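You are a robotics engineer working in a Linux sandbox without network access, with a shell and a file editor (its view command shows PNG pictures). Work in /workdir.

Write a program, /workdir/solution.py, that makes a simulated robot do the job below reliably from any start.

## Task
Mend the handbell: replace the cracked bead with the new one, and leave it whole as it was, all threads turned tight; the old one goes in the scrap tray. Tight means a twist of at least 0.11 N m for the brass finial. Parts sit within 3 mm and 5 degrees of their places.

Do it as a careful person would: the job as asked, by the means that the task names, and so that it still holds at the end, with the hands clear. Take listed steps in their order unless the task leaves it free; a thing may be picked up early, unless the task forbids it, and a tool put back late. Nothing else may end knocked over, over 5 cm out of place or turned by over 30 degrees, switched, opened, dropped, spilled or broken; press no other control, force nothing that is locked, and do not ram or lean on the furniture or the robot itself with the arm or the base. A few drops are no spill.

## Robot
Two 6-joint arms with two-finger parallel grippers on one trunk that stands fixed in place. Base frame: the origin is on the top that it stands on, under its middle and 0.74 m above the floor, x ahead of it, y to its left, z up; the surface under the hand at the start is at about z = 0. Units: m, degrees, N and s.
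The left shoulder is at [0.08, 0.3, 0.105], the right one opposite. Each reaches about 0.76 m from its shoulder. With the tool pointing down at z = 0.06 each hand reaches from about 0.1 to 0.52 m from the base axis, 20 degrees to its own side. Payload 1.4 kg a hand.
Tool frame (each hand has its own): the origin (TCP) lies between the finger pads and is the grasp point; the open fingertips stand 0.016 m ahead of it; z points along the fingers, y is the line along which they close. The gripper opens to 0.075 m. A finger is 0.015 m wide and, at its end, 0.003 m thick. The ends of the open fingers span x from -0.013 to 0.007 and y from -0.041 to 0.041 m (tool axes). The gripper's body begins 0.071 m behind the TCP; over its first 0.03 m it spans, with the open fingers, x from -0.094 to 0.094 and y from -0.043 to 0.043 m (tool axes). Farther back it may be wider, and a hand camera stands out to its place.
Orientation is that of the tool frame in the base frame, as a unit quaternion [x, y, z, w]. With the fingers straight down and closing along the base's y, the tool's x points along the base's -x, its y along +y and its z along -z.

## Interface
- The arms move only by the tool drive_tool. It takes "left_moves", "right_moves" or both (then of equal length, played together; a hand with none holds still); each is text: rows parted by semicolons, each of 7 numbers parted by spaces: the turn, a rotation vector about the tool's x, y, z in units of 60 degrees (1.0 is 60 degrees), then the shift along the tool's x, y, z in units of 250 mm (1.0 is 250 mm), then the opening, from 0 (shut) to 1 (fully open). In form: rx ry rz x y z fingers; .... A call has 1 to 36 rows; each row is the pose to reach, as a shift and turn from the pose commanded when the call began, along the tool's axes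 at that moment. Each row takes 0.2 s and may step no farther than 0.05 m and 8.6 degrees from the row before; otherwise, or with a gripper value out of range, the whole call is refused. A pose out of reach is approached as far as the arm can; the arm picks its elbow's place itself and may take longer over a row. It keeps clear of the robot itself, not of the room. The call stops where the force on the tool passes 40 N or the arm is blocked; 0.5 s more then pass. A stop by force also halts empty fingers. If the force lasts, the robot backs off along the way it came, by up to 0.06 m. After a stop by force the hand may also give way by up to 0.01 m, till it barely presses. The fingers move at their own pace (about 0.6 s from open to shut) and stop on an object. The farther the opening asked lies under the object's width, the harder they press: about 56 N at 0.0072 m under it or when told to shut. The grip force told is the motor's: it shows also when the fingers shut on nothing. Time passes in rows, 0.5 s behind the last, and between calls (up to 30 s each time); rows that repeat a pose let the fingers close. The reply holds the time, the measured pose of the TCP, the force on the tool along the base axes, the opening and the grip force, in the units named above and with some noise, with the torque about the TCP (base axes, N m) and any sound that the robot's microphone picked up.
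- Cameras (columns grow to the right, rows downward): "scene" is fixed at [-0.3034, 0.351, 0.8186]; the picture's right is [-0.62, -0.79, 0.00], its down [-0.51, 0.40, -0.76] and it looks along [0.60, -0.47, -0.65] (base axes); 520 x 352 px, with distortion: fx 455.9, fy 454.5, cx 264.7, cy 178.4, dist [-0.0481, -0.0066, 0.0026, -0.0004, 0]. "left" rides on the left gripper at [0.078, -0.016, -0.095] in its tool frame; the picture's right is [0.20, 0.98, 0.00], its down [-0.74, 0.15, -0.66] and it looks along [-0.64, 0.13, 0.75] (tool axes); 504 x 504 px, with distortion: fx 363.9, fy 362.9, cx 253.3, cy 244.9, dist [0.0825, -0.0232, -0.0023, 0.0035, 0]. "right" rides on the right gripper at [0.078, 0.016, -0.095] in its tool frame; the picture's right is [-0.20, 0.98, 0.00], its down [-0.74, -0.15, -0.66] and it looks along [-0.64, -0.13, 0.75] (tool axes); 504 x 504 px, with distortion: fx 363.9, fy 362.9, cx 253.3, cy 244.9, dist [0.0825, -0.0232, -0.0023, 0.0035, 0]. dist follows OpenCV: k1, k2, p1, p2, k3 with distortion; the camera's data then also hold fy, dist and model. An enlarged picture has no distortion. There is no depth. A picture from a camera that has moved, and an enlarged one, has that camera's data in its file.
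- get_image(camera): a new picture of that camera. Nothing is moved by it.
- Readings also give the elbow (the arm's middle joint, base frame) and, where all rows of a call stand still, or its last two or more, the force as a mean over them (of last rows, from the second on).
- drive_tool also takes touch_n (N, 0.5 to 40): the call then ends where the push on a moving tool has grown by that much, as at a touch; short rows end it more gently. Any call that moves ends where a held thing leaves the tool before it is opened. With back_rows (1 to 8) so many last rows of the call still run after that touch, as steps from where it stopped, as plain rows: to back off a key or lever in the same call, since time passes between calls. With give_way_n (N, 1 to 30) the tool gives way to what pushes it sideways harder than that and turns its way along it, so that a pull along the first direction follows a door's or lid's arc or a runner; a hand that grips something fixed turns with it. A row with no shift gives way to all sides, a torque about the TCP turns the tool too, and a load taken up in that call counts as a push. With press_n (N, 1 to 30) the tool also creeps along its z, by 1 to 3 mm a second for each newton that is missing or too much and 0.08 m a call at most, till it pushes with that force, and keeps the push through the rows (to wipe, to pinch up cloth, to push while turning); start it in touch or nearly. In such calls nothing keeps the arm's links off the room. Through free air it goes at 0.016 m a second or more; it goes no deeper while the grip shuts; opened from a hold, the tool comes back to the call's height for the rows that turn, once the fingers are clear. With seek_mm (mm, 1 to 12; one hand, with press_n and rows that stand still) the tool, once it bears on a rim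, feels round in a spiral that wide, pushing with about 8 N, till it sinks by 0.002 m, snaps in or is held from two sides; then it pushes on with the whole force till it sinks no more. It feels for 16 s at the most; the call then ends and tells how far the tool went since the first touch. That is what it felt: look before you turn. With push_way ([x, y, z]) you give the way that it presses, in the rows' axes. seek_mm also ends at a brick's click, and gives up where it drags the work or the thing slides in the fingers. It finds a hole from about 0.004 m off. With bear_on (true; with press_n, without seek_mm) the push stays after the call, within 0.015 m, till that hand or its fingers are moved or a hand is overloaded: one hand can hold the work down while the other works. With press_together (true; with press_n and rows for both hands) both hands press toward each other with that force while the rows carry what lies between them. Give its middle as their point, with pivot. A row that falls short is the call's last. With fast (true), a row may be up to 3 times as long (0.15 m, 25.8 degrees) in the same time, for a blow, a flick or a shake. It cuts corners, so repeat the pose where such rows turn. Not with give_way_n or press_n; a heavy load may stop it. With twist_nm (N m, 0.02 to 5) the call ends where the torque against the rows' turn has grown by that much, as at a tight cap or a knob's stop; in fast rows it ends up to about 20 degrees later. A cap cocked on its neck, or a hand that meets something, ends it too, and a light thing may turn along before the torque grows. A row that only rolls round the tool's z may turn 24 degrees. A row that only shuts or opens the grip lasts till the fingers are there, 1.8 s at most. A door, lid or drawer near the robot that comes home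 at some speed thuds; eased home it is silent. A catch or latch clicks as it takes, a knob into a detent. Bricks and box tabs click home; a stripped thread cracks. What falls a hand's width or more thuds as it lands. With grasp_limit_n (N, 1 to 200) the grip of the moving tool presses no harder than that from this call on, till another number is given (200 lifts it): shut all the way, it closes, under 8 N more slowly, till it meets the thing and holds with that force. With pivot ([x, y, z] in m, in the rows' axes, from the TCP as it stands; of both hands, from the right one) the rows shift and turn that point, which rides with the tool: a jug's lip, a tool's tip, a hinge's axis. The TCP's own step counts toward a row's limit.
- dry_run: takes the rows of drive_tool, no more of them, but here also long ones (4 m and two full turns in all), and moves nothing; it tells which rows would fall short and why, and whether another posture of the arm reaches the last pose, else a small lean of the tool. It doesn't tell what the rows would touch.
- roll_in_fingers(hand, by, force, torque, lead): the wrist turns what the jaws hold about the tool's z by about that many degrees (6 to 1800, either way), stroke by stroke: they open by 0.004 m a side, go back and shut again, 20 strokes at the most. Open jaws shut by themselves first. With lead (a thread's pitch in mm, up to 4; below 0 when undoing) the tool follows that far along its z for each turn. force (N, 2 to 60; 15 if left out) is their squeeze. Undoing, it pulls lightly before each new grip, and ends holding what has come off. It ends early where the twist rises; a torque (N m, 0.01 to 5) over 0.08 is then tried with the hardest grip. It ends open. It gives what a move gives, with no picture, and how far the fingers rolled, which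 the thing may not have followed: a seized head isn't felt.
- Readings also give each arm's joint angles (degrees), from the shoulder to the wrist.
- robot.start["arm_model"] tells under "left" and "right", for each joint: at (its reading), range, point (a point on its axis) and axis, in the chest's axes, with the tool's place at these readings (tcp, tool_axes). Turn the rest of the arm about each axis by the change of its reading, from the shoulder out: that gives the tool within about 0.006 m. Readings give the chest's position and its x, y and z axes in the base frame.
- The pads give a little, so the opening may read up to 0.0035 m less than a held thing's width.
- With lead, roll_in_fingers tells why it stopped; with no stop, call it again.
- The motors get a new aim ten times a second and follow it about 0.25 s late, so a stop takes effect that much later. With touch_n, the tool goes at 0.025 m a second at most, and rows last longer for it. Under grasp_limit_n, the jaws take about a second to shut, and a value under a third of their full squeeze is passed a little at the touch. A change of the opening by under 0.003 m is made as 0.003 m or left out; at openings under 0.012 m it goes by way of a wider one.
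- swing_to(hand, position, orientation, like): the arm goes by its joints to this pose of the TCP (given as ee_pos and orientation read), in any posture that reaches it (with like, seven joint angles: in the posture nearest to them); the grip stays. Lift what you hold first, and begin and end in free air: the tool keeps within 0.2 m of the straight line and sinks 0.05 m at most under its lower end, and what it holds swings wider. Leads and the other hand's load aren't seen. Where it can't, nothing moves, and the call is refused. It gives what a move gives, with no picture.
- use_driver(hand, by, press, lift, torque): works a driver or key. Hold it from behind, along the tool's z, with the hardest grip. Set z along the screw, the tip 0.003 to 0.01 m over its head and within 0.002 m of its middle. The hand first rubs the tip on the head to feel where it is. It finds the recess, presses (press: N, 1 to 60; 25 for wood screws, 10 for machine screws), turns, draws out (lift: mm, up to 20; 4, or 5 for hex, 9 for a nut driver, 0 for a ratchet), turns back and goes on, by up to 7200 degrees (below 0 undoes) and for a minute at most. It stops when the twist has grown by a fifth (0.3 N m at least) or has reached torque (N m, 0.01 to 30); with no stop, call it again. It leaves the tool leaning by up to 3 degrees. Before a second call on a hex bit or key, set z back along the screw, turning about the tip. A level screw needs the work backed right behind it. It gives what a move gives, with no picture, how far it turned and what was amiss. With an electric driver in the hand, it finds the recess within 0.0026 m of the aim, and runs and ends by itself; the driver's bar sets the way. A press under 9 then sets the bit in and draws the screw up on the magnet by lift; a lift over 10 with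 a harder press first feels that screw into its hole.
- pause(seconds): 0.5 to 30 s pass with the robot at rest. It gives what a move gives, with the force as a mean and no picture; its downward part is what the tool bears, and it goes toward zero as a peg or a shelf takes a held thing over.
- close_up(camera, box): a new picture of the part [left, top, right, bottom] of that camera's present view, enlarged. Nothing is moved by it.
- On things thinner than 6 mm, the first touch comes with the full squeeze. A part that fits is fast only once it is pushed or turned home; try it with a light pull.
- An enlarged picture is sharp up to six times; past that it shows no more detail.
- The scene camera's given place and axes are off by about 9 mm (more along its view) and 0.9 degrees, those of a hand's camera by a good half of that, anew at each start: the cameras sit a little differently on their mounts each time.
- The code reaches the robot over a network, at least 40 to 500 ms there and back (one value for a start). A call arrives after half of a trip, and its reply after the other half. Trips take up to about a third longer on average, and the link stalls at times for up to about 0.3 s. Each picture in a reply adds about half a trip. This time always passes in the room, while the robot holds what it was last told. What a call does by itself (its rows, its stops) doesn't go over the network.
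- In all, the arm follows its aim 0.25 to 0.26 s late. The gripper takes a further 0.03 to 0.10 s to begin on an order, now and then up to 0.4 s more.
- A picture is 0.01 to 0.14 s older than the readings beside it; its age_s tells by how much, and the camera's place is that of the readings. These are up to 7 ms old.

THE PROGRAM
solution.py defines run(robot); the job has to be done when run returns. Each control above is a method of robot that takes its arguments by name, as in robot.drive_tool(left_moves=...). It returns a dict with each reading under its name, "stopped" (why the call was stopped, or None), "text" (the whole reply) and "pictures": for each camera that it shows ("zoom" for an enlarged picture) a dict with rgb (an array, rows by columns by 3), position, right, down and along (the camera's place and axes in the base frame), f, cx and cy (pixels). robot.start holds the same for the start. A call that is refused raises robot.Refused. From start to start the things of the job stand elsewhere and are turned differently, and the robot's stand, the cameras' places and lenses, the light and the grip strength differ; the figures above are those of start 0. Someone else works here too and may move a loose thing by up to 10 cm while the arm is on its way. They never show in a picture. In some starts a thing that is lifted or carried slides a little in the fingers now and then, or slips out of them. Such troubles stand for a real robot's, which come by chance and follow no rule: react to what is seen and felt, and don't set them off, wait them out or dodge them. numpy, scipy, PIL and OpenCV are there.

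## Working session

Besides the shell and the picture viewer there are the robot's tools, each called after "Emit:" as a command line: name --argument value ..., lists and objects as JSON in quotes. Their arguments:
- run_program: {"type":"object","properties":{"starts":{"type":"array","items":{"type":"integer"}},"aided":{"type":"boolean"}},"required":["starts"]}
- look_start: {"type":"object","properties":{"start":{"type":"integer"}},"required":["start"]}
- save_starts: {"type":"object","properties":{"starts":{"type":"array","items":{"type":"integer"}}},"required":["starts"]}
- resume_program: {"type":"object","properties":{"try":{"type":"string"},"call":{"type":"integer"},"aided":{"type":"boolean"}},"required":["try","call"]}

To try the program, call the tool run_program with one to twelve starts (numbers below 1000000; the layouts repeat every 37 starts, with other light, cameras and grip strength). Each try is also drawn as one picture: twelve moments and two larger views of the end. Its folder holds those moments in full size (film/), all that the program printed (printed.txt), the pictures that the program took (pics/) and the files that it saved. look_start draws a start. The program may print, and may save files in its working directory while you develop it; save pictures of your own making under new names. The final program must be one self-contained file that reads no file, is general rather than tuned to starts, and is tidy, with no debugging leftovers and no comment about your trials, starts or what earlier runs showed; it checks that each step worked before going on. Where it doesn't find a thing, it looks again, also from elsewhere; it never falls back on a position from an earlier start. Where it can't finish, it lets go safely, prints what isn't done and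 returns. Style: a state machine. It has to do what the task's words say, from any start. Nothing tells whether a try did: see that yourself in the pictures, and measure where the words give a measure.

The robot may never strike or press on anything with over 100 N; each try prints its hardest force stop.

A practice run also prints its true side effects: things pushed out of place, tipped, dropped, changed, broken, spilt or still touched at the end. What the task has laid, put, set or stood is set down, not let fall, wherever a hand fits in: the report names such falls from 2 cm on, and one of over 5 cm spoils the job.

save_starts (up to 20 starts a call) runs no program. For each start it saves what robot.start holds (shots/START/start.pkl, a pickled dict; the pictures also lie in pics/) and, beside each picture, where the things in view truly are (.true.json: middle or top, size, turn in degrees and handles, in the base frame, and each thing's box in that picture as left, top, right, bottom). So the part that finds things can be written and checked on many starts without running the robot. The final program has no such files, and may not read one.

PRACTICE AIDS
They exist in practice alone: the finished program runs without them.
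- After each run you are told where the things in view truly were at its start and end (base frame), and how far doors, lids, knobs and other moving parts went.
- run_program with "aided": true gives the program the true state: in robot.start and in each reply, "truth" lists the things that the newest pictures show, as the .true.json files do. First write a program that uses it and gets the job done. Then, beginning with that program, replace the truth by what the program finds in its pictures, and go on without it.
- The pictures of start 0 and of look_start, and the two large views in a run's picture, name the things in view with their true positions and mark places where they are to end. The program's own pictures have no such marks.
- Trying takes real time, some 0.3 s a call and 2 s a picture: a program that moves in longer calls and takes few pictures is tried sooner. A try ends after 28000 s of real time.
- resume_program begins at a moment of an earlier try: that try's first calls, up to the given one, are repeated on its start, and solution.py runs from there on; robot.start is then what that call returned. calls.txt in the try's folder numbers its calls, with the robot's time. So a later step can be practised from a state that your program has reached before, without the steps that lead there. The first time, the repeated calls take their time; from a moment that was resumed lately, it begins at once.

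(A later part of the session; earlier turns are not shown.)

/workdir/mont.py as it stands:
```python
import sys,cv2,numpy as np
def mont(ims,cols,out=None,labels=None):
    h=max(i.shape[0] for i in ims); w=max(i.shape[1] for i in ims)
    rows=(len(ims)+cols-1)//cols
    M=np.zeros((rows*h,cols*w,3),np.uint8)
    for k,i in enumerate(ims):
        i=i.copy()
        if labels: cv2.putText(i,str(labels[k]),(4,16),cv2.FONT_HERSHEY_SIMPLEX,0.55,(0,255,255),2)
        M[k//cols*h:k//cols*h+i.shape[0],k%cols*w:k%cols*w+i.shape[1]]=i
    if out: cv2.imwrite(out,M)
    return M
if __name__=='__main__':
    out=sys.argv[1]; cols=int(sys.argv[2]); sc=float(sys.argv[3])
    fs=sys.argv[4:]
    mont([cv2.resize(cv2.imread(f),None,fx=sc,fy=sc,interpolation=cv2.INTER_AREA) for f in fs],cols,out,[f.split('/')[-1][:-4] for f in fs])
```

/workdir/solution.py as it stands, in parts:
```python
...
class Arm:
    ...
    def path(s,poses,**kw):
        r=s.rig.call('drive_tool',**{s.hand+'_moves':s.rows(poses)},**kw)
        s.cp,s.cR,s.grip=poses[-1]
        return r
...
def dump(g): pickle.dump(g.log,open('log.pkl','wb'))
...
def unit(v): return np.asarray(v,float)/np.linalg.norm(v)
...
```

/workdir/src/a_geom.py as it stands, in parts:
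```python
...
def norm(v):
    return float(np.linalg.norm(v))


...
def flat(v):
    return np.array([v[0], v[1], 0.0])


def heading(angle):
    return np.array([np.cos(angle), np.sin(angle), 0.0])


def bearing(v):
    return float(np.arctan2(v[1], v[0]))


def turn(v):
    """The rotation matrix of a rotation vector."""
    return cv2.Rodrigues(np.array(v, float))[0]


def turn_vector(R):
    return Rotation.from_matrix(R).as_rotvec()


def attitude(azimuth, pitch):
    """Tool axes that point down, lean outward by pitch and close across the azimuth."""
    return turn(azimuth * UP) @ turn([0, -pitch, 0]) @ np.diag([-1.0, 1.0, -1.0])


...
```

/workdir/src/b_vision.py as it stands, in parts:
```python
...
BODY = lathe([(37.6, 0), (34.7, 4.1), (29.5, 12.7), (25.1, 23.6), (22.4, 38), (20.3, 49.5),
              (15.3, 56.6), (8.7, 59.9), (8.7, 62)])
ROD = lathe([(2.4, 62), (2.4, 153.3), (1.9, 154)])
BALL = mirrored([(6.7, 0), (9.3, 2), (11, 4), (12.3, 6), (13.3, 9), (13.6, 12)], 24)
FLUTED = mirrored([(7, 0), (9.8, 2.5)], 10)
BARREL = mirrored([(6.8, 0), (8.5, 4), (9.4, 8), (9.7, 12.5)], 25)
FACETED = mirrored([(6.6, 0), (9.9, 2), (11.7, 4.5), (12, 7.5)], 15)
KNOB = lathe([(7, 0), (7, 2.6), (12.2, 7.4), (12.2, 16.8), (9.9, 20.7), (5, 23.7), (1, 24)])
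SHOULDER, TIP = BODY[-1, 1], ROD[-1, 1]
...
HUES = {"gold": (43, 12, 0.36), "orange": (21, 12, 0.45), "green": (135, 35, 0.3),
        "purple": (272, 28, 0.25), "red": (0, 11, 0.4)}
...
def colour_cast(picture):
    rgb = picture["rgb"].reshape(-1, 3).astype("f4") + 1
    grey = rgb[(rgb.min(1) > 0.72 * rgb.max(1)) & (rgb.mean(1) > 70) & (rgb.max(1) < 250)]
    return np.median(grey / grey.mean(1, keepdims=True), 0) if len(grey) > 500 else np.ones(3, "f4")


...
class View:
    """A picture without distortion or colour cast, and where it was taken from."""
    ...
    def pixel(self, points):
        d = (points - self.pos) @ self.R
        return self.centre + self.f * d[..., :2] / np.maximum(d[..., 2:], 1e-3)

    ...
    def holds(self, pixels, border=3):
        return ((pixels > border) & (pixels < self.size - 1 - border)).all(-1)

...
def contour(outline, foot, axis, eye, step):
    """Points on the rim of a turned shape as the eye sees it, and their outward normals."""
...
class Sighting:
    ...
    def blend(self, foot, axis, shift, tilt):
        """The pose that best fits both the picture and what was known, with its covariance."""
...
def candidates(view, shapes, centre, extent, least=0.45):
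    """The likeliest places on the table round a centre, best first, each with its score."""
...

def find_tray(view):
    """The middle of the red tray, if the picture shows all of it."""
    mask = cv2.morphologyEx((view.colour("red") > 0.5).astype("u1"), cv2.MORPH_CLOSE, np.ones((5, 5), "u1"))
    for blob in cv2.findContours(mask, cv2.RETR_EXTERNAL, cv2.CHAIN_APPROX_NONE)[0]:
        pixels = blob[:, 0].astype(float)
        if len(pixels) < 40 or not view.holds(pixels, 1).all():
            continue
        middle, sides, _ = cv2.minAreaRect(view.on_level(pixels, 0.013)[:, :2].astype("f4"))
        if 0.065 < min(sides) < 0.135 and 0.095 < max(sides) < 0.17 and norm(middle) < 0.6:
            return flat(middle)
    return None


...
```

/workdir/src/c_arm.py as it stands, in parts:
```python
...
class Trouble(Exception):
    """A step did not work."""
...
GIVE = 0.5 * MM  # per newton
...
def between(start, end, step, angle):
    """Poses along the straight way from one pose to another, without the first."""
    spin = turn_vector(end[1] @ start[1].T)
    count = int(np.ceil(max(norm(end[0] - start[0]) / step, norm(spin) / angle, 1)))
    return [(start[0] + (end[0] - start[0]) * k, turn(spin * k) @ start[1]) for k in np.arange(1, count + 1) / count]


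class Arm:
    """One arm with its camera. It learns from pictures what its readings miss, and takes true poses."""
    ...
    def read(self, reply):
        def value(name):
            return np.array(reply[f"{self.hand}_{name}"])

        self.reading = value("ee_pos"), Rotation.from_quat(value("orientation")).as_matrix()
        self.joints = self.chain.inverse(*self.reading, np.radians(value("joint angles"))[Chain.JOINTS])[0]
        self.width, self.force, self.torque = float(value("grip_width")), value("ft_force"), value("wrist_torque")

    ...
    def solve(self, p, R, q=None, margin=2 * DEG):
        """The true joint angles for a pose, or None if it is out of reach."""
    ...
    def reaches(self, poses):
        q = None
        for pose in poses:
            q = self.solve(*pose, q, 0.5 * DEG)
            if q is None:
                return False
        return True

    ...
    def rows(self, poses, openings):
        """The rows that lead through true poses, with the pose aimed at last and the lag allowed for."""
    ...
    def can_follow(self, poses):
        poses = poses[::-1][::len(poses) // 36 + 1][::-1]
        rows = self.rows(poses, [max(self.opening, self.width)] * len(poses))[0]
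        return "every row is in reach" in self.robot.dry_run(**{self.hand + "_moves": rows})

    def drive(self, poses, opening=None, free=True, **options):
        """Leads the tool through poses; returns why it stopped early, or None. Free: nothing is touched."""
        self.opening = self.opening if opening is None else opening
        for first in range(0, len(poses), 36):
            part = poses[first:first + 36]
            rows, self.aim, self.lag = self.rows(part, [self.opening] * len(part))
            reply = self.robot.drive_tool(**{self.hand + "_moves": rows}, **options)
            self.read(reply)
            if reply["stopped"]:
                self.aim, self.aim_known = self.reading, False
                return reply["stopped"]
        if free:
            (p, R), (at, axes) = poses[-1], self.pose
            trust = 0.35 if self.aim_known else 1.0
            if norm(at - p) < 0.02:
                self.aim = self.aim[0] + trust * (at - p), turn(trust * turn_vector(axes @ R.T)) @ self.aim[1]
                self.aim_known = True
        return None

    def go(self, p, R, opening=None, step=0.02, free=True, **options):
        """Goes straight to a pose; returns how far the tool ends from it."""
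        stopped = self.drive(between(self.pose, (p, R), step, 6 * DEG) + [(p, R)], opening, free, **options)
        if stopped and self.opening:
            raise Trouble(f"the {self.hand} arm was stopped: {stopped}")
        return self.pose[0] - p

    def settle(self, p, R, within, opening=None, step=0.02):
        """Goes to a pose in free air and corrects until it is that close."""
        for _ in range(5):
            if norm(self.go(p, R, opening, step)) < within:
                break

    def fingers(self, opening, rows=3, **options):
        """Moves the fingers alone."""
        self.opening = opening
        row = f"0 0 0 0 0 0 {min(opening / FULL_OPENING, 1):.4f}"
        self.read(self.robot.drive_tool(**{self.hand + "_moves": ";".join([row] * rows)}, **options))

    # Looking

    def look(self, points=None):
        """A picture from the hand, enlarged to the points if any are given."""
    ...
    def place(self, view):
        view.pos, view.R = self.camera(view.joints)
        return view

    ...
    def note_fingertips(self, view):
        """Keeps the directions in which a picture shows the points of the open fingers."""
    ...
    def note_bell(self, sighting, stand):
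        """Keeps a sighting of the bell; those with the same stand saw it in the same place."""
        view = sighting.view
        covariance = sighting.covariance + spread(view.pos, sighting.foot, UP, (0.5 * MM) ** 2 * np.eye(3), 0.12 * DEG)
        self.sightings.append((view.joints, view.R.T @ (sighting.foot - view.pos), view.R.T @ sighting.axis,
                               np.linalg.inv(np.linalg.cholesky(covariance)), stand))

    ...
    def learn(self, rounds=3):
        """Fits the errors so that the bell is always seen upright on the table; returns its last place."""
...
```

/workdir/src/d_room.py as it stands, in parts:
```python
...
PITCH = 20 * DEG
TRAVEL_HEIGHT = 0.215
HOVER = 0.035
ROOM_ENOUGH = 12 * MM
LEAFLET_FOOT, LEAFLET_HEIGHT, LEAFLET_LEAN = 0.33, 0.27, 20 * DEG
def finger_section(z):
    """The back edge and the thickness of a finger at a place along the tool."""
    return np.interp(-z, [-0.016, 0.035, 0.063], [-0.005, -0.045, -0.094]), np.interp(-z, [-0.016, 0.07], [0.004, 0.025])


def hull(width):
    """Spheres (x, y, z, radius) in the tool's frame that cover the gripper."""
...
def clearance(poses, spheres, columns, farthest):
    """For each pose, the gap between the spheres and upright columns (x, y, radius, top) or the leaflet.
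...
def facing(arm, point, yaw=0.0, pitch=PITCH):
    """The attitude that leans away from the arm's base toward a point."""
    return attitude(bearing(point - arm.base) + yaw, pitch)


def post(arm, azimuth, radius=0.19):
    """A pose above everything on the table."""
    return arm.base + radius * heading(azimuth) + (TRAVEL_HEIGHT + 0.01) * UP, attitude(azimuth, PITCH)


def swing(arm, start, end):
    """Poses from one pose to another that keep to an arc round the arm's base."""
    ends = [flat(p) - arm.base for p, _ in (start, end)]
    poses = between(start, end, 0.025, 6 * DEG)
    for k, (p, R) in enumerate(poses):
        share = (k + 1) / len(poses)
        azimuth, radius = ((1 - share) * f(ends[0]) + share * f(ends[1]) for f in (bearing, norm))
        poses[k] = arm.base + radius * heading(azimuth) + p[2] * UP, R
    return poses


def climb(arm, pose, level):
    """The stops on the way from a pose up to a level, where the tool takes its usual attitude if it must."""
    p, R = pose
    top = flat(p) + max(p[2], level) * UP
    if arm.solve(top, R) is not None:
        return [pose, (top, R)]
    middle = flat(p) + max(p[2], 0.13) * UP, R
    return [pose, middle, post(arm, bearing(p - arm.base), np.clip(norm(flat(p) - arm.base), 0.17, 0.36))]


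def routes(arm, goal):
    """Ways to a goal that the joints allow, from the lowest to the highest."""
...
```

```bash
cd /workdir && python - <<'E'
s=open('src/d_room.py').read()
a=s.index('def swing('); b=s.index('def climb(')
s=s[:a]+'''def swing(arm, start, end):
    """Poses from one pose to another that come no nearer to the arm's base than those two."""
    least = min(norm(flat(p) - arm.base) for p, _ in (start, end))
    return [(p + max(least / norm(flat(p) - arm.base) - 1, 0) * (flat(p) - arm.base), R)
            for p, R in between(start, end, 0.025, 6 * DEG)]


'''+s[b:]
s+='''

def finger_mask(view, arm):
    """Where the fingers are in a picture of their hand."""
    p, R = arm.pose
    mask = np.zeros(view.grey.shape, "u1")
    for side in (-1, 1):
        corners = []
        for z in (0.017, -0.04):
            back, thickness = finger_section(z)
            corners += [(x, side * (arm.width / 2 + y), z) for x in (back, 0.007) for y in (0, thickness)]
        pixels = np.clip(view.pixel(p + np.array(corners) @ R.T), -9000, 9000)
        cv2.fillConvexPoly(mask, cv2.convexHull(pixels.astype("i4")), 1)
    return mask
'''
open('src/d_room.py','w').write(s)

s=open('src/c_arm.py').read()
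a=s.index('    def drive('); b=s.index('    def settle(')
s=s[:a]+'''    def drive(self, poses, opening=None, free=True, **options):
        """Leads the tool through poses; returns why it stopped early, or None. Free: nothing is touched."""
        openings = np.broadcast_to(self.opening if opening is None else opening, len(poses))
        for first in range(0, len(poses), 36):
            part = slice(first, first + 36)
            rows, self.aim, self.lag = self.rows(poses[part], openings[part])
            reply = self.robot.drive_tool(**{self.hand + "_moves": rows}, **options)
            self.read(reply)
            self.opening = openings[part][-1]
            if reply["stopped"]:
                self.aim, self.aim_known = self.reading, False
                return reply["stopped"]
        if free:
            (p, R), (at, axes) = poses[-1], self.pose
            trust = 0.35 if self.aim_known else 1.0
            if norm(at - p) < 0.02:
                self.aim = self.aim[0] + trust * (at - p), turn(trust * turn_vector(axes @ R.T)) @ self.aim[1]
                self.aim_known = True
        return None

    def follow(self, poses, opening=None, free=True):
        """Follows poses to their end; returns how far the tool ends from the last."""
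        stopped = self.drive(poses + poses[-1:], opening, free)
        if stopped:
            raise Trouble(f"the {self.hand} arm was stopped ({stopped})")
        return self.pose[0] - poses[-1][0]

    def go(self, p, R, opening=None, step=0.02, free=True):
        return self.follow(between(self.pose, (p, R), step, 6 * DEG), opening, free)

    def press_and_turn(self, force, centre, angle, **options):
        """Presses down and turns the tool about the upright through a centre; returns the turn and any stop."""
        p, R = self.pose
        count = int(np.ceil(abs(angle) / (7.5 * DEG)))
        turns = [turn(UP * angle * max(k, 0) / max(count, 1)) for k in range(-2, count + 1)]
        stopped = self.drive([(centre + spin @ (p - centre), spin @ R) for spin in turns], free=False,
                             press_n=force, push_way=(-UP @ self.aim[1]).tolist(), **options)
        self.aim, self.aim_known = (flat(self.aim[0]) + (self.reading[0][2] - GIVE * force) * UP, self.aim[1]), False
        return turn_vector(self.pose[1] @ R.T)[2], stopped

'''+s[b:]
open('src/c_arm.py','w').write(s)
E
cat > src/e_job.py <<'E'


# ---------------------------------------------------------------- the job

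THREAD_PITCH = 0.8 * MM
GRIP_FORCE, TURNING_GRIP = 25, 40
PRESS, FIRM_PRESS = 10, 15
TIGHT = 0.22  # N m


class Part:
    """A loose part. It is gripped at a height above its foot, some way ahead of the tool's origin."""

    def __init__(self, name, outline, colour, ahead):
        self.name, self.outline, self.colour, self.ahead = name, outline, colour, ahead * MM
        self.height, self.width = outline[-1, 1], 2 * outline[:, 0].max()
        self.place = None

    def shape(self, height=0.0):
        return self.outline + [0, height], self.colour

    def grasp(self, foot, R):
        return foot + self.height / 2 * UP - self.ahead * R[:, 2], R


def box(foot, radius, low, high):
    return foot + np.array([(x, y, z) for x in (-radius, radius) for y in (-radius, radius) for z in (low, high)])


def prior(across_table, height):
    return np.diag([across_table, across_table, height]) ** 2


class Job:
    """The state machine. Each state does one step and returns the next state, or None to have it chosen."""

    def __init__(self, robot):
        self.robot = robot
        self.arms = [Arm(robot, "right"), Arm(robot, "left")]
        self.arm = self.arms[0]
        self.cast, self.scene_error = colour_cast(robot.start["pictures"]["scene"]), np.zeros(3)
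        self.cracked, self.new = Part("cracked bead", BALL, "purple", 9), Part("new bead", BALL, "purple", 9)
        self.finial = Part("finial", KNOB, "gold", 7)
        upper = [Part("lower silver bead", FLUTED, "silver", 12.5), Part("green bead", BARREL, "green", 7),
                 Part("orange bead", FACETED, "orange", 11), Part("upper silver bead", FLUTED, "silver", 12.5), self.finial]
        self.stack, self.wanted = [self.cracked] + upper, [self.new] + upper
        self.bell = self.tray = self.held = self.grip = None
        self.clutter = []
        self.rise, self.undone = 0.0, 0.0
        self.scrapped, self.tight = False, False

    # What is where

    def seat(self, count=None):
        """The height at which a part sits on so many others."""
        return SHOULDER + sum(part.height for part in self.stack[:count])

    def bell_shapes(self):
        return [(BODY, "gold"), (ROD, "gold")] + [part.shape(self.seat(k) + self.rise * (part is self.finial))
                                                  for k, part in enumerate(self.stack)]

    def columns(self, without=None):
        """What stands on the table, as upright columns (x, y, radius, top)."""
        columns = [(*place[:2], 0.02, 0.03) for place in self.clutter]
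        columns += [(*part.place[:2], part.width / 2, part.height)
                    for part in self.wanted + [self.cracked] if part.place is not None and part is not without]
        if self.bell is not None:
            columns += [(*self.bell[:2], np.interp(z, BODY[1:-1, 1], BODY[1:-1, 0]), z + 0.004) for z in np.arange(0, 0.06, 0.004)]
            columns += [(*self.bell[:2], 0.003, TIP), (*self.bell[:2], 0.0135, self.seat() + self.rise)]
        if self.tray is not None and without is not self.tray:
            columns.append((*self.tray[:2], 0.066, 0.024))
        return columns

    def carrying(self, foot, R):
        """The pose, turned about like R, that stands the held part upright with its foot at a point."""
        R = turn(np.cross(R @ self.grip[1], UP)) @ R
        return foot - R @ self.grip[0], R

    def held_pose(self):
        p, R = self.arm.pose
        return p + R @ self.grip[0], R @ self.grip[1]

    def hold(self, part, foot, axis):
        p, R = self.arm.pose
        self.held, self.grip = part, (R.T @ (foot - p) * [1, 0, 1], unit(R.T @ axis))

    # Moving

    def travel(self, p, R, opening=None):
        """Takes the lowest way to a pose that leaves room round the hand and what it holds."""
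        arm, ways = self.arm, []
        spheres = hull(arm.width if opening is None else max(opening, arm.width))
        if self.held:
            spheres = np.vstack([spheres, [*self.grip[0] + self.held.height / 2 * self.grip[1], self.held.width / 2]])
        for poses in routes(arm, (p, R)):
            gaps = clearance([arm.pose] + poses, spheres, self.columns(), max(p[0], arm.pose[0][0]))
            ways.append((min(gaps.min() + MM - min(ROOM_ENOUGH, gaps[0], gaps[-1]), 0), poses))
        for lack, poses in sorted(ways, key=lambda way: -way[0]):
            if lack > -ROOM_ENOUGH * 0.7 and arm.can_follow(poses):
                return arm.follow(poses, opening)
        raise Trouble(f"the {arm.hand} arm finds no free way")

    def rest(self):
        self.travel(*post(self.arm, self.arm.side * 20 * DEG))

    def stand_off(self, point, yaw=0.0):
        """Goes to where the hand's camera looks at a point from above all things."""
        out = point - self.arm.base
        p, R = post(self.arm, bearing(out), np.clip(norm(flat(out)) - 0.1, 0.15, 0.34))
        self.travel(p, turn(yaw * UP) @ R)

    # Looking

    def scene(self):
        view = View(self.robot.get_image(camera="scene")["pictures"]["scene"], self.cast)
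        view.pos = view.pos - self.scene_error
        return view

    def surveys(self):
        """Pictures of the table, from one place after another."""
        yield self.scene()
        for azimuth in (10, 45, 80, -25):
            self.travel(*post(self.arm, -self.arm.side * azimuth * DEG))
            yield self.arm.look()
            yield self.scene()

    def sight(self, shapes, place, extent, least=0.5):
        """The best sighting of upright shapes within some way of a place, or None."""
        view = self.arm.look()
        for foot, _ in candidates(view, shapes, place, extent, 0.3):
            sighting = fit(view, shapes, foot, UP, 6 * MM, finger_mask(view, self.arm))
            if sighting and sighting.share > least:
                return sighting
        return None

    def sight_bell(self, reach=4 * MM, foot=None, points=None):
        foot = self.bell if foot is None else foot
        around = np.vstack([box(foot, 0.04, 0, 0.02), box(foot, 0.016, TIP, max(self.seat(), TIP) + 0.01)])
        view = self.arm.look(around if points is None else np.vstack([around, points]))
        sighting = fit(view, self.bell_shapes(), foot, UP, reach, finger_mask(view, self.arm))
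        return sighting if sighting and sighting.share > 0.5 and sighting.matched > 40 else None

    def see_bell(self):
        """Brings the bell's place up to date."""
        sighting = self.sight_bell() or self.sight(self.bell_shapes(), self.bell, 0.12)
        if sighting is None:
            self.bell = None
            raise Trouble("the bell is not where it was")
        self.bell = sighting.blend(flat(sighting.foot), UP, prior(0.1, 0.7 * MM), 0.15 * DEG)[0]
        return sighting

    def see_part(self, part, extent=0.05):
        """Brings the place of a part on the table up to date."""
        if part.colour not in HUES:
            return
        view = self.arm.look(box(part.place, 0.025, 0, part.height))
        sighting = fit(view, [part.shape()], part.place, UP, 4 * MM, finger_mask(view, self.arm))
        if sighting is None or sighting.share < 0.55:
            sighting = self.sight([part.shape()], part.place, extent)
        if sighting is None:
            part.place = None
            raise Trouble(f"the {part.name} is not where it was")
        part.place = sighting.blend(flat(sighting.foot), UP, prior(0.1, 0.7 * MM), 0.15 * DEG)[0]

    def see_held(self):
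        """Brings up to date how the held part sits in the fingers."""
        part, (foot, axis) = self.held, self.held_pose()
        if abs(self.arm.width - part.width) > 6 * MM:
            self.held = None
            raise Trouble(f"the {part.name} is not in the fingers")
        if part.colour not in HUES:
            return
        view = self.arm.look(box(foot, 0.016, -0.004, part.height))
        sighting = fit(view, [part.shape()], foot, axis, 3 * MM, finger_mask(view, self.arm))
        if sighting and sighting.share > 0.4:
            self.hold(part, *sighting.blend(foot, axis, prior(0.7 * MM, 0.7 * MM), 0.7 * DEG))

    # Steps that several states share

    def close_on(self, part, locate, R, force=GRIP_FORCE):
        """Centres the open fingers on a part, whose foot locate looks for, and grips it."""
        for _ in range(4):
            foot = locate()
            p, R = part.grasp(foot, R)
            if norm(p - self.arm.pose[0]) < 0.8 * MM or norm(self.arm.go(p, R)) < 0.8 * MM:
                break
        self.arm.fingers(0.0, grasp_limit_n=force)
        if abs(self.arm.width - part.width) > 4 * MM:
            self.arm.fingers(part.width + 0.018)
            raise Trouble(f"the fingers missed the {part.name}")
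        self.hold(part, foot, UP)

    def top_foot(self):
        self.see_bell()
        return self.bell + (self.seat(-1) + self.rise) * UP

    def let_go(self, lift):
        p, R = self.arm.pose
        opening, self.held = self.held.width + 0.014, None
        self.arm.follow([(p, R)] * 4 + between((p, R), (p + lift * UP, R), 0.015, 1), [0.0] + [opening] * (4 + len(between((p, R), (p + lift * UP, R), 0.015, 1))))

    def stroke_range(self):
        """The yaws between which the hand can turn the finial."""
        ends = []
        for way in (-1, 1):
            for yaw in way * np.arange(80, -31, -10) * DEG:
                foot = self.bell + (TIP + 0.002) * UP
                pose = self.finial.grasp(foot, facing(self.arm, foot, yaw + way * 4 * DEG))
                if self.arm.solve(*pose) is not None and self.arm.can_follow([pose]):
                    break
            ends.append(yaw)
        return ends

    def grip_finial(self, yaw):
        """Brings the open fingers round the finial at a yaw and grips it."""
        arm, foot = self.arm, self.bell + (self.seat(-1) + self.rise) * UP
        now = arm.pose
        goal = self.finial.grasp(foot, facing(arm, foot, yaw))
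        if norm(now[0] - goal[0]) > 0.015:
            self.travel(goal[0] + 0.04 * UP, facing(arm, foot), 0.045)
            self.see_bell()
            foot = self.bell + (self.seat(-1) + self.rise) * UP
            arm.go(*self.finial.grasp(foot, facing(arm, foot)))
        begin = turn_vector(arm.pose[1] @ facing(arm, foot).T)[2]
        yaws = np.linspace(begin, yaw, 3 + int(abs(yaw - begin) / (7.5 * DEG)))
        poses = [arm.pose] * 3 + [self.finial.grasp(foot, facing(arm, foot, k)) for k in yaws]
        self.held = None
        arm.follow(poses, [arm.opening] + [0.045] * len(poses))
        self.close_on(self.finial, self.top_foot, facing(arm, foot, yaw), TURNING_GRIP)

    # States

    def retract(self):
        for self.arm in self.arms:
            p, R = self.arm.pose
            self.arm.go(flat(p) + (TRAVEL_HEIGHT + 0.01) * UP, facing(self.arm, p))
            self.rest()

    def find_bell(self):
        for view in self.surveys():
            for lead, _ in candidates(view, self.bell_shapes(), [0.27, 0.0], 0.45, 0.35)[:2]:
                nearer = min(self.arms, key=lambda arm: norm(lead - arm.base) + 0.03 * arm.side)
                if nearer is not self.arm:
                    self.rest()
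                    self.arm = nearer
                self.stand_off(lead)
                self.arm.note_fingertips(self.arm.look())
                self.arm.learn()
                sighting = self.sight(self.bell_shapes(), lead, 0.1)
                if sighting:
                    self.arm.note_bell(sighting, len(self.arm.sightings))
                    self.bell = self.arm.learn()
                    return self.calibrate
        raise Trouble("the bell is nowhere to be seen")

    def calibrate(self):
        """Looks at the bell from several sides, to learn where the hand and its camera truly are."""
        arm, stand = self.arm, self.arm.sightings[-1][-1]
        for yaw, pitch, back, aside in [(0, 20, 50, 0), (45, 20, 30, 0), (65, 12, 0, 20), (0, 30, 20, 30), (-65, 12, 0, -20),
                                        (-45, 20, 30, 0), (0, 10, 10, -30), (0, 20, 0, 0)]:
            R = facing(arm, self.bell, yaw * DEG, pitch * DEG)
            pose = self.bell + 0.208 * UP + MM * (back * unit(flat(R[:, 0])) + aside * R[:, 1]), R
            if arm.solve(*pose) is None or not arm.can_follow([pose]):
                continue
            self.travel(*pose)
            sighting = self.sight_bell(8 * MM) or self.sight(self.bell_shapes(), self.bell, 0.12)
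            if sighting:
                stand += norm(flat(sighting.foot - self.bell)) > 0.025
                arm.note_bell(sighting, stand)
                arm.note_fingertips(arm.look(box(arm.pose[0] + 0.012 * R[:, 2], 0.035, 0, 0)))
                self.bell = arm.learn()
        if len(arm.sightings) < 4:
            self.bell = None
            raise Trouble("the bell cannot be seen well")

    def survey(self):
        """Finds the tray and the new bead."""
        self.rest()
        view = self.scene()
        for lead, _ in candidates(view, self.bell_shapes(), self.bell, 0.06, 0.35)[:1]:
            self.scene_error = self.scene_error + lead - flat(self.bell)
        self.find_tray()
        self.find_part(self.new)

    def find_tray(self):
        for view in self.surveys():
            lead = tray_middle(view)
            if lead is not None:
                self.stand_off(lead)
                seen = tray_middle(self.arm.look())
                self.tray = lead if seen is None else seen
                return
        raise Trouble("the tray is nowhere to be seen")

    def find_part(self, part):
        for view in self.surveys():
            for lead, _ in candidates(view, [part.shape()], [0.27, 0.0], 0.4, 0.45):
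                rays = unit(np.array([lead + 0.012 * UP, self.bell + 0.074 * UP]) - view.pos)
                if self.stack and norm(rays[0] - rays[1]) * norm(self.bell - view.pos) < 0.022:
                    continue
                if lead[0] > 0.28:
                    self.stand_off(lead)
                    sighting = self.sight([part.shape()], lead, 0.03)
                    if sighting is None:
                        continue
                    lead = sighting.blend(flat(sighting.foot), UP, prior(0.1, MM), 0.15 * DEG)[0]
                part.place = flat(lead)
                return
        raise Trouble(f"the {part.name} is nowhere to be seen")

    def unscrew(self):
        low, high = self.stroke_range()
        while self.undone < 12:
            self.grip_finial(low)
            foot = self.held_pose()[0]
            turned, _ = self.arm.press_and_turn(PRESS, foot, high - low)
            self.undone += turned / (2 * np.pi)
            self.rise = min(self.undone, 6) * THREAD_PITCH
            if self.undone > 5.7 and self.comes_off():
                self.stack.pop()
                self.rise = 0.0
                self.arm.go(*self.carrying(self.bell + (TIP + 0.015) * UP, facing(self.arm, self.bell, high / 2)))
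                return None
        raise Trouble("the finial does not come off")

    def comes_off(self):
        """Lifts the finial a little and sees whether the bell stays behind."""
        p, R = self.arm.pose
        self.arm.go(p + 0.011 * UP, R, step=0.004, free=False)
        self.stack.pop()
        sighting = self.sight_bell(7 * MM, self.bell + 0.004 * UP)
        self.stack.append(self.finial)
        if sighting and sighting.foot[2] - self.bell[2] < 3.5 * MM:
            return True
        self.arm.go(p + MM * UP, R, step=0.004, free=False)
        return False

    def take_off(self):
        arm, part = self.arm, self.stack[-1]
        R = facing(arm, self.bell)
        self.travel(*part.grasp(self.bell + (TIP + 0.015) * UP, R), part.width + 0.018)
        arm.go(*part.grasp(self.top_foot(), R))
        self.close_on(part, self.top_foot, R)
        self.see_held()
        p, R = arm.pose
        arm.go(p + (TIP + 0.015 - self.seat(-1)) * UP, R, step=0.01)
        self.stack.pop()

    def free_spots(self):
        """Places on the table where the hand has room to stand a part and to take it again."""
        arm, spots = self.arm, []
        columns = np.array(self.columns())
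        for radius in np.arange(0.21, 0.35, 0.015):
            for azimuth in np.arange(-1.5, 1.5, 0.015 / radius):
                spot = arm.base + radius * heading(azimuth)
                gap = (np.linalg.norm(columns[:, :2] - spot[:2], axis=1) - columns[:, 2]).min()
                if 0.11 < spot[0] < LEAFLET_FOOT - 0.045 and abs(spot[1]) < 0.43 and gap > 0.03 and norm(spot - self.bell) > 0.09:
                    crowding = max(0.042 - gap, 0) + (max(0.08 - norm(spot - self.new.place), 0) if self.new.place is not None else 0)
                    spots.append((norm(spot - self.bell) + 10 * crowding, spot))
        for _, spot in sorted(spots, key=lambda item: item[0]):
            poses = [self.finial.grasp(spot + height * UP, facing(arm, spot)) for height in (HOVER, -0.012)]
            if clearance(poses, hull(0.045), columns, 0).min() > ROOM_ENOUGH and arm.can_follow(poses):
                yield spot

    def park(self):
        arm, part = self.arm, self.held
        spot = next(self.free_spots(), None)
        if spot is None:
            raise Trouble(f"there is no room for the {part.name}")
        R = facing(arm, spot)
        self.travel(*self.carrying(spot + HOVER * UP, R))
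        self.see_held()
        arm.go(*self.carrying(spot + 0.004 * UP, R), step=0.015)
        arm.go(*self.carrying(spot - MM * UP, R), step=0.002, free=False)
        part.place = self.held_pose()[0]
        self.let_go(HOVER)
        self.see_part(part)

    def scrap(self):
        arm = self.arm
        self.stand_off(self.tray)
        seen = tray_middle(arm.look())
        self.tray = self.tray if seen is None else seen
        middle = self.grip[0] + self.cracked.height / 2 * self.grip[1]
        for pitch in (20, 30, 40, 50, 10, 0):
            R = facing(arm, self.tray, 0, pitch * DEG)
            above, below = [(self.tray + height * UP - R @ middle, R) for height in (0.06, 0.0165)]
            if arm.reaches([above, below]) and arm.can_follow([above, below]):
                break
        self.travel(*above)
        self.see_held()
        arm.go(*below, step=0.008, free=False)
        self.let_go(0.05)
        self.scrapped = True

    def grasps(self, part):
        """Attitudes in which the hand can take a part off the table, the best first."""
        arm, options = self.arm, []
        columns, spheres = self.columns(part), hull(part.width + 0.016)
        tangent = np.cross(unit(flat(part.place) - arm.base), UP)
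        for yaw in np.arange(-90, 91, 15):
            for pitch in (20, 10, 0, 30, 40, -10):
                for lean in (0, -12, 12):
                    R = turn(lean * DEG * tangent) @ facing(arm, part.place, yaw * DEG, pitch * DEG)
                    poses = [part.grasp(part.place + height * UP, R) for height in (HOVER, 0)]
                    gap = clearance(poses, spheres, columns, part.place[0]).min()
                    cost = max(ROOM_ENOUGH - gap, 0) / (2 * MM) + abs(yaw) / 90 + abs(pitch - 20) / 8 + abs(lean) / 5
                    options.append((cost, gap, poses))
        for _, gap, poses in sorted(options, key=lambda option: option[0]):
            if gap > MM and arm.reaches(poses) and arm.can_follow(poses):
                yield poses[0][1]

    def fetch(self):
        arm, part = self.arm, self.wanted[len(self.stack)]
        if part.place is None:
            self.find_part(part)
        R = next(self.grasps(part), None)
        if R is None:
            raise Trouble(f"the {part.name} is out of reach")
        self.travel(*part.grasp(part.place + HOVER * UP, R), part.width + 0.016)
        before = part.place
        self.see_part(part)
        if norm(part.place - before) > 0.008:
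            return self.fetch

        def locate():
            self.see_part(part)
            return part.place

        arm.go(*part.grasp(part.place + HOVER / 2 * UP, R))
        arm.go(*part.grasp(part.place, R), step=0.01)
        self.close_on(part, locate, R, TURNING_GRIP if part is self.finial else GRIP_FORCE)
        part.place = None
        arm.go(arm.pose[0] + HOVER * UP, R, step=0.012)
        self.see_held()
        return self.thread if norm(np.cross(self.grip[1], attitude(0, PITCH)[2])) < 5 * DEG else self.park

    def thread(self):
        arm, part = self.arm, self.held
        R = facing(arm, self.bell)
        self.travel(*self.carrying(self.bell + (TIP + 0.016) * UP, R))
        outward = unit(flat(self.bell) - arm.base)
        for miss in (0, 2.2, -2.2, 4.4, -4.4):
            self.see_held()
            self.see_bell()
            tip = self.bell + TIP * UP + miss * MM * outward
            arm.settle(*self.carrying(tip + 0.004 * UP, R), 0.5 * MM, step=0.006)
            depth = 0.003 if part is self.finial else 0.007
            if arm.go(*self.carrying(tip - depth * UP, R), step=0.003, free=False)[2] < depth / 2:
                break
            arm.go(*self.carrying(tip + 0.012 * UP, R), step=0.006)
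        else:
            raise Trouble(f"the {part.name} does not go on the rod")
        if part is self.finial:
            self.stack.append(part)
            self.rise = 5 * MM
            return self.tighten
        arm.go(*self.carrying(tip + (self.seat() + MM - TIP) * UP, R), step=0.008, free=False)
        self.stack.append(part)
        self.let_go(TIP + 0.015 - self.seat(-1))

    def tighten(self):
        low, high = self.stroke_range()
        done = -self.arm.press_and_turn(PRESS, self.held_pose()[0], low)[0]
        while done < 2 * np.pi * 9:
            self.rise = max(5 * MM - done / (2 * np.pi) * THREAD_PITCH, 0)
            self.grip_finial(high)
            turned, stopped = self.arm.press_and_turn(FIRM_PRESS, self.held_pose()[0], low - high, twist_nm=TIGHT)
            done -= turned
            if stopped:
                self.tight = True
                self.let_go(0.04)
                return None
        raise Trouble("the finial does not get tight")

    def choose(self):
        """The state that comes next, by how things stand."""
        if self.bell is None:
            return self.find_bell
        if self.tray is None:
            return self.survey
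        if self.cracked in self.stack and self.stack[-1] is self.finial:
            return self.unscrew
        if self.held is self.cracked:
            return self.scrap
        if self.held:
            return self.park
        if self.cracked in self.stack:
            return self.take_off
        if self.stack != self.wanted:
            return self.fetch
        return None if self.tight else self.tighten

    def run(self, state):
        while state:
            state = state() or self.choose()
        self.rest()


def run(robot):
    job = Job(robot)
    job.run(job.retract)
E
sed -i 's/^def find_tray(view)/def tray_middle(view)/' src/b_vision.py
cat > dev.py <<'E'


# ======================= development hooks (never part of the final program)
import pickle, io, time, traceback, os
np.set_printoptions(precision=1, suppress=True, linewidth=200)
class Spy:
    def __init__(s, robot, n=0):
        s.r, s.start, s.n, s.truth, s.t, s.last = robot, robot.start, n, {}, 0, None
        s.Refused = robot.Refused; s.note(robot.start); s.pics = 0
    def note(s, r):
        for t in r.get('truth') or []:
            n = t['name']
            if n == 'silver fluted bead' or n == 'leaflet':
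                continue
            s.truth[n] = t
        if r.get('truth'): s.silver = [t for t in r['truth'] if t['name'] == 'silver fluted bead']
        s.t = r.get('time_s', s.t)
    def __getattr__(s, name):
        def call(**k):
            r = getattr(s.r, name)(**k); s.n += 1; s.note(r); s.last = r
            if name == 'drive_tool':
                h = 'left' if 'left_moves' in k else 'right'
                snd = [l for l in r['text'].split('\n') if 'sound' in l or 'hear' in l]
                o = {a: b for a, b in k.items() if 'moves' not in a and a != 'push_way'}
                L(f"  #{s.n} drive {h[0]} {k[h+'_moves'].count(';')+1} {o or ''} p{np.array(r[h+'_ee_pos'])*1000} w{r[h+'_grip_width']*1000:.1f} F{np.array(r[h+'_ft_force'])} Tz{r[h+'_wrist_torque'][2]:.2f} {r['stopped'] or ''} {snd or ''}")
            return r
        return call
LOG = None; SPY = None; JOB = None; FITS = []
def L(*a):
    print(*a, file=LOG); LOG.flush()
def tru(name):
    t = SPY.truth.get(name)
    return None if t is None else np.array(t.get('centre', t.get('top'))) * 1000
NAMES = {'cracked bead': 'cracked bead', 'new bead': 'new bead', 'finial': 'brass finial', 'green bead': 'green barrel bead', 'orange bead': 'orange faceted bead'}
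def true_part(part, near):
    ts = [SPY.truth.get(NAMES[part.name])] if part.name in NAMES else getattr(SPY, 'silver', [])
    ts = [t for t in ts if t]
    if not ts: return ''
    c = (near + part.height / 2 * UP); t = min(ts, key=lambda t: norm(t['centre'] - c))
    return f"err{(c - t['centre']) * 1000} tilt {t['tilt']} yaw {t['yaw']}"
_fit = fit
def fit(view, shapes, foot, axis, reach, hidden=None, tilt=0.1, **k):
    s = _fit(view, shapes, foot, axis, reach, hidden, tilt, **k)
    L(f"  #{SPY.n} fit {shapes[-1][1]}x{len(shapes)} ", None if s is None else f"d{(s.foot - foot) * 1000} axis{s.axis[:2] / DEG} n{s.matched} share {s.share:.2f}")
    if SAVE:
        im = np.clip(view.rgb[..., ::-1], 0, 255).astype('u1').copy()
        f, a = (foot, axis) if s is None else (s.foot, s.axis)
        for o, c in shapes:
            for u in view.pixel(contour(o, f, a, view.pos, 0.001)[0]):
                if view.holds(u): im[int(round(u[1])), int(round(u[0]))] = (0, 0, 255) if s is None else (0, 255, 0)
        if hidden is not None: cv2.drawContours(im, cv2.findContours(hidden, cv2.RETR_LIST, cv2.CHAIN_APPROX_NONE)[0], -1, (255, 128, 0), 1)
        cv2.imwrite(f'fit_{SPY.n:04d}.jpg', im)
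        FITS.append(dict(n=SPY.n, joints=view.joints, f=view.f, centre=view.centre, pos=view.pos, R=view.R, shapes=shapes, foot=f, axis=a, ok=s is not None, truth=dict(SPY.truth), state=STATE, w=JOB.arm.width, pose=JOB.arm.pose, cov=None if s is None else s.covariance))
    return s
def after(name, f):
    g = getattr(Job, name)
    def w(self, *a, **k):
        r = g(self, *a, **k); f(self, r, *a); return r
    w.__name__ = name; setattr(Job, name, w)
def bell_note(j):
    t = SPY.truth.get('brass bell'); f = SPY.truth.get('brass finial')
    return f"{j.bell * 1000}" + (f" err{j.bell * 1000 + [0, 0, 77] - tru('brass bell')} tilt {t['tilt']} yaw {t['yaw']}" if t else '') + (f" finial z {f['centre'][2]} yaw {f['yaw']}" if f else '')
after('see_bell', lambda j, r, *a: L('   bell', bell_note(j)))
after('see_part', lambda j, r, p, *a: L('   part', p.name, p.place * 1000, true_part(p, p.place)))
after('see_held', lambda j, r, *a: L('   held', j.held.name, j.grip[0] * 1000, j.grip[1] / DEG, true_part(j.held, j.held_pose()[0])))
after('calibrate', lambda j, r: L('   errors', j.arm.errors[:9] / DEG, j.arm.errors[9:12] * 1000, j.arm.errors[12:] / DEG, len(j.arm.sightings), len(j.arm.fingertips), bell_note(j)))
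after('survey', lambda j, r: L('   tray', j.tray * 1000, tru('scrap tray'), 'bead', j.new.place * 1000, tru('new bead')))
class P(pickle.Pickler):
    def persistent_id(s, o):
        if o is SPY: return 'robot'
        if isinstance(o, type) and globals().get(o.__name__) is o and o.__name__ in ('Job', 'Arm', 'Chain', 'Part', 'View', 'Sighting'): return o.__name__
class U(pickle.Unpickler):
    def persistent_load(s, i): return SPY if i == 'robot' else globals()[i]
class Stop(BaseException): pass
STATE = ''; COUNT = {}
def staged(name):
    g = getattr(Job, name)
    def w(self, *a):
        global STATE
        if a: return g(self, *a)
        STATE = name; COUNT[name] = COUNT.get(name, 0) + 1
        with open(f'ck_{SPY.n:04d}_{name}.pkl', 'wb') as f: P(f).dump(self)
        L(f'== #{SPY.n} {name} t={SPY.t:.0f} held={self.held and self.held.name} stack={len(self.stack)}')
        if UNTIL in (name, f'{name}{COUNT[name]}'): raise Stop
        try: return g(self)
        except Trouble as t:
            L('!! trouble', t); print(f'#{SPY.n} {name}: {t}'); raise
    w.__name__ = name; setattr(Job, name, w)
for _n in STATES:
    if hasattr(Job, _n): staged(_n)
def run(robot):
    global LOG, SPY, JOB
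    LOG = open('log.txt', 'w'); t0 = time.process_time()
    SPY = Spy(robot, int(os.path.basename(RESUME)[3:7]) if RESUME else 0)
    JOB = U(open(RESUME, 'rb')).load() if RESUME else Job(SPY)
    try:
        if EXTRA: exec(open(EXTRA).read(), globals())
        else: JOB.run(getattr(JOB, os.path.basename(RESUME)[8:-4]) if RESUME else JOB.retract)
    except Stop: pass
    except Exception: L(traceback.format_exc()); print(traceback.format_exc()[-500:])
    pickle.dump(FITS, open('fits.pkl', 'wb'))
    print(f'calls {SPY.n} t {SPY.t:.0f} cpu {time.process_time() - t0:.0f} last {STATE}')
E
cat > mk.py <<'E'
import sys,glob
a=dict(x.split('=') for x in sys.argv[1:] if '=' in x)
s=''.join(open(f).read() for f in sorted(glob.glob('/workdir/src/*.py')))
if 'final' not in sys.argv:
    r=a.get('resume','')
    if r:
        d,n=r.split(':'); r=glob.glob(f'/workdir/runs/{d}*/ck_{int(n):04d}_*')[0]; print(r)
    s+=f"\nRESUME={r!r}; UNTIL={a.get('until','')!r}; SAVE={a.get('save','1')}; EXTRA={a.get('extra','') and '/workdir/'+a['extra']!r}\n"
    s+="STATES='retract find_bell calibrate survey unscrew take_off park scrap fetch thread tighten inspect recover relay pick_up upright'.split()\n"+open('/workdir/dev.py').read()
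open('/workdir/solution.py','w').write(s); compile(s,'s','exec')
E
python mk.py until=unscrew
```

```text
(no output)
```

Emit:
run_program --starts '[1,3]' --aided true

```text
start 1: the program ran to its end; ended at 55 s after 47 calls; force stops 0; side effects: none; picture: runs/023_start1/film.png
truly, at the start (base frame, m): brass bell middle [0.26, -0.14, 0.077], turned -117.0 degrees; new bead middle [0.211, -0.167, 0.012], turned -90.0 degrees; silver fluted bead middle [0.26, -0.14, 0.091], turned -117.0 degrees; green barrel bead middle [0.26, -0.14, 0.108], turned -117.0 degrees; orange faceted bead middle [0.26, -0.14, 0.128], turned -117.0 degrees; brass finial middle [0.26, -0.14, 0.158], turned -117.0 degrees; cracked bead middle [0.26, -0.14, 0.074], turned -117.0 degrees; scrap top [0.36, 0.048, 0.004], turned 126.0 degrees; teal stone middle [0.37, 0.445, 0.009], turned -90.0 degrees; pink bead stock jar middle [0.63, -0.41, 0.054], turned -81.0 degrees; scrap tray middle [0.36, 0.048, 0.012], turned 126.0 degrees; leaflet middle [0.548, -0.033, 0.133], turned -90.0 degrees; leaflet middle [0.594, 0.69, 0.133], turned -90.0 degrees
truly, at the end (base frame, m): brass bell middle [0.26, -0.14, 0.077], turned -117.0 degrees; new bead middle [0.211, -0.167, 0.012], turned -90.0 degrees; silver fluted bead middle [0.26, -0.14, 0.091], turned -117.0 degrees; green barrel bead middle [0.26, -0.14, 0.108], turned -117.0 degrees; orange faceted bead middle [0.26, -0.14, 0.128], turned -117.0 degrees; silver fluted bead middle [0.26, -0.14, 0.141], turned -117.0 degrees; brass finial middle [0.26, -0.14, 0.158], turned -117.0 degrees; cracked bead middle [0.26, -0.14, 0.074], turned -117.0 degrees; scrap top [0.36, 0.048, 0.004], turned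 126.0 degrees; white stone middle [0.305, 0.445, 0.007], turned -90.0 degrees; scrap tray middle [0.36, 0.048, 0.012], turned 126.0 degrees; teal stone middle [0.37, 0.445, 0.009], turned -90.0 degrees; blue stone middle [0.37, 0.505, 0.008], turned -90.0 degrees; leaflet middle [0.548, -0.033, 0.133], turned -90.0 degrees; gilt collar middle [0.333, 0.69, 0.019], turned -90.0 degrees
calls 47 t 53 cpu 2 last unscrew

start 3: the program ran to its end; ended at 46 s after 55 calls; force stops 0; side effects: none; picture: runs/023_start3/film.png
truly, at the start (base frame, m): brass bell middle [0.337, -0.097, 0.077], turned -151.0 degrees; new bead middle [0.308, -0.19, 0.012], turned -121.0 degrees; silver fluted bead middle [0.337, -0.097, 0.091], turned -151.0 degrees; green barrel bead middle [0.337, -0.097, 0.108], turned -151.0 degrees; orange faceted bead middle [0.337, -0.097, 0.128], turned -151.0 degrees; brass finial middle [0.337, -0.097, 0.158], turned -151.0 degrees; cracked bead middle [0.337, -0.097, 0.074], turned -151.0 degrees; scrap top [0.285, 0.037, 0.004], turned 43.0 degrees; teal stone middle [0.37, 0.395, 0.009], turned -90.0 degrees; blue stone middle [0.37, 0.455, 0.008], turned -90.0 degrees; pink bead stock jar middle [0.63, -0.46, 0.054], turned -81.0 degrees; scrap tray middle [0.285, 0.037, 0.012], turned 43.0 degrees; leaflet middle [0.598, 0.046, 0.133], turned -91.0 degrees; leaflet middle [0.594, 0.64, 0.133], turned -90.0 degrees
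truly, at the end (base frame, m): brass bell middle [0.337, -0.097, 0.077], turned -151.0 degrees; new bead middle [0.308, -0.19, 0.012], turned -121.0 degrees; silver fluted bead middle [0.337, -0.097, 0.091], turned -151.0 degrees; green barrel bead middle [0.337, -0.097, 0.108], turned -151.0 degrees; orange faceted bead middle [0.337, -0.097, 0.128], turned -151.0 degrees; silver fluted bead middle [0.337, -0.097, 0.141], turned -151.0 degrees; brass finial middle [0.337, -0.097, 0.158], turned -151.0 degrees; cracked bead middle [0.337, -0.097, 0.074], turned -151.0 degrees; scrap top [0.285, 0.037, 0.004], turned 43.0 degrees; teal stone middle [0.37, 0.395, 0.009], turned -90.0 degrees; scrap tray middle [0.285, 0.037, 0.012], turned 43.0 degrees
calls 55 t 46 cpu 3 last unscrew
```

```bash
cd /workdir && cut -c1-190 runs/023_start1/log.txt; grep -E "errors|tray|fit" runs/023_start3/log.txt; python mont.py v/m.jpg 5 0.55 runs/023_start1/fit_*.jpg
```

```text
== #0 retract t=0 held=None stack=6
  #1 drive r 7  p[ 396.6 -296.5  236.5] w75.0 F[ 2.3 -0.6  0.7] Tz-0.03  
  #3 drive r 9  p[ 243.6 -367.8  233.1] w75.0 F[3.  1.5 3.5] Tz-0.08  
  #4 drive l 7  p[395.9 297.  234.8] w75.0 F[ 1.8  0.7 -1. ] Tz0.05  
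  #6 drive l 9  p[244.7 366.6 231.9] w75.0 F[2.9 1.  3.2] Tz0.06  
== #6 find_bell t=11 held=None stack=6
  #9 drive l 3  p[244.1 366.7 233.1] w75.0 F[2.3 1.3 5. ] Tz-0.04  
  #11 drive r 13  p[ 195.4 -184.3  230.2] w75.0 F[0.  0.6 1. ] Tz-0.04  
  #13 fit goldx8  d[ 1.   4.2 -7.3] axis[3.7 0.2] n194 share 0.88
== #13 calibrate t=18 held=None stack=6
  #16 drive r 4  p[ 218.2 -168.   209.9] w75.0 F[-0.5  1.1  1.5] Tz0.02  
  #17 fit goldx8  d[-0.6 -0.7  0. ] axis[-0.1 -0.4] n204 share 0.74
  #21 drive r 10  p[ 253.5 -167.1  210.8] w75.0 F[-4.4 -0.2 -4.3] Tz-0.12  
  #22 fit goldx8  d[ 3.4  0.5 -0.1] axis[-0.2 -0.4] n158 share 0.59
  #26 drive r 10  p[ 224.2 -123.1  210.6] w75.0 F[1.9 0.5 1.1] Tz0.12  
  #27 fit goldx8  d[-1.4 -0.7 -0.6] axis[ 0.3 -0. ] n137 share 0.55
  #31 drive r 10  p[ 232.  -133.7  206.2] w75.0 F[-2.7 -1.8 -4.2] Tz0.07  
  #32 fit goldx8  d[ 0.  -3.6 -1.3] axis[-0.2  0.1] n155 share 0.58
  #36 drive r 10  p[ 262.6 -136.1  208.7] w75.0 F[-1.3  0.2  1.2] Tz-0.07  
  #37 fit goldx8  d[ 1.4  0.6 -3.7] axis[0.4 0. ] n102 share 0.44
  #38 fit goldx8  d[ 4.3  3.  -3.7] axis[0.3 0.2] n83 share 0.73
   errors [ 0.1  0.1 -0.9 -1.   2.7  1.1  0.1  0.1  0.8] [-2.4 -2.3  6.6] [-0.1  0.3 -0.5] 6 2 [ 269.4 -139.9    0. ] err[9.4 0.1 0. ] tilt 0 yaw -117.0 finial z 0.158 yaw -117.0
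== #39 survey t=42 held=None stack=6
  #41 drive r 12  p[ 236.7 -357.4  222.1] w75.0 F[-1.5  0.8 -4.9] Tz-0.05  
  #45 drive r 15  p[280.8 -47.6 227.1] w75.0 F[-4.  -4.2 -5.8] Tz-0.03  
   tray [368.8  49.6   0. ] [360.  48.  12.] bead [ 227.6 -169.4    0. ] [ 211. -167.   12.]
== #47 unscrew t=53 held=None stack=6
  #13 fit goldx8  d[ 9.   7.1 -8.8] axis[1.1 0.3] n233 share 0.86
  #17 fit goldx8  d[ 0.9 -2.5 -1.5] axis[-0.4 -0.4] n132 share 0.49
  #18 fit goldx8  d[ 6.3  5.8 -1.6] axis[-0.2 -0.2] n124 share 0.72
  #23 fit goldx8  d[ 0.2 -1.1  0.2] axis[-0.7 -0. ] n142 share 0.52
  #28 fit goldx8  d[ 1.7 -0.7 -0.3] axis[-0.3 -0.1] n103 share 0.40
  #29 fit goldx8  d[-0.4 -1.2  0.6] axis[ 0.2 -0.1] n71 share 0.61
  #34 fit goldx8  d[3.3 0.5 1.4] axis[-0.7 -0.3] n169 share 0.62
  #39 fit goldx8  d[ 1.4  0.1 -2.9] axis[0.1 0. ] n87 share 0.37
  #40 fit goldx8  d[ 6.7  2.9 -3.1] axis[0.4 0.1] n75 share 0.75
   errors [-0.  -0.5 -0.6  1.8  0.8  1.7  0.   0.2  0.5] [-4.7  2.5  3.9] [ 0.7 -0.1  0. ] 6 4 [333.1 -99.2   0. ] err[-3.9 -2.2  0. ] tilt 0 yaw -151.0 finial z 0.158 yaw -151.0
  #55 fit purplex1  d[ 5.7  0.7 -6. ] axis[-0.1 -0.1] n60 share 1.00
   tray [287.1  30.2   0. ] [285.  37.  12.] bead [ 302.7 -193.7    0. ] [ 308. -190.   12.]
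```

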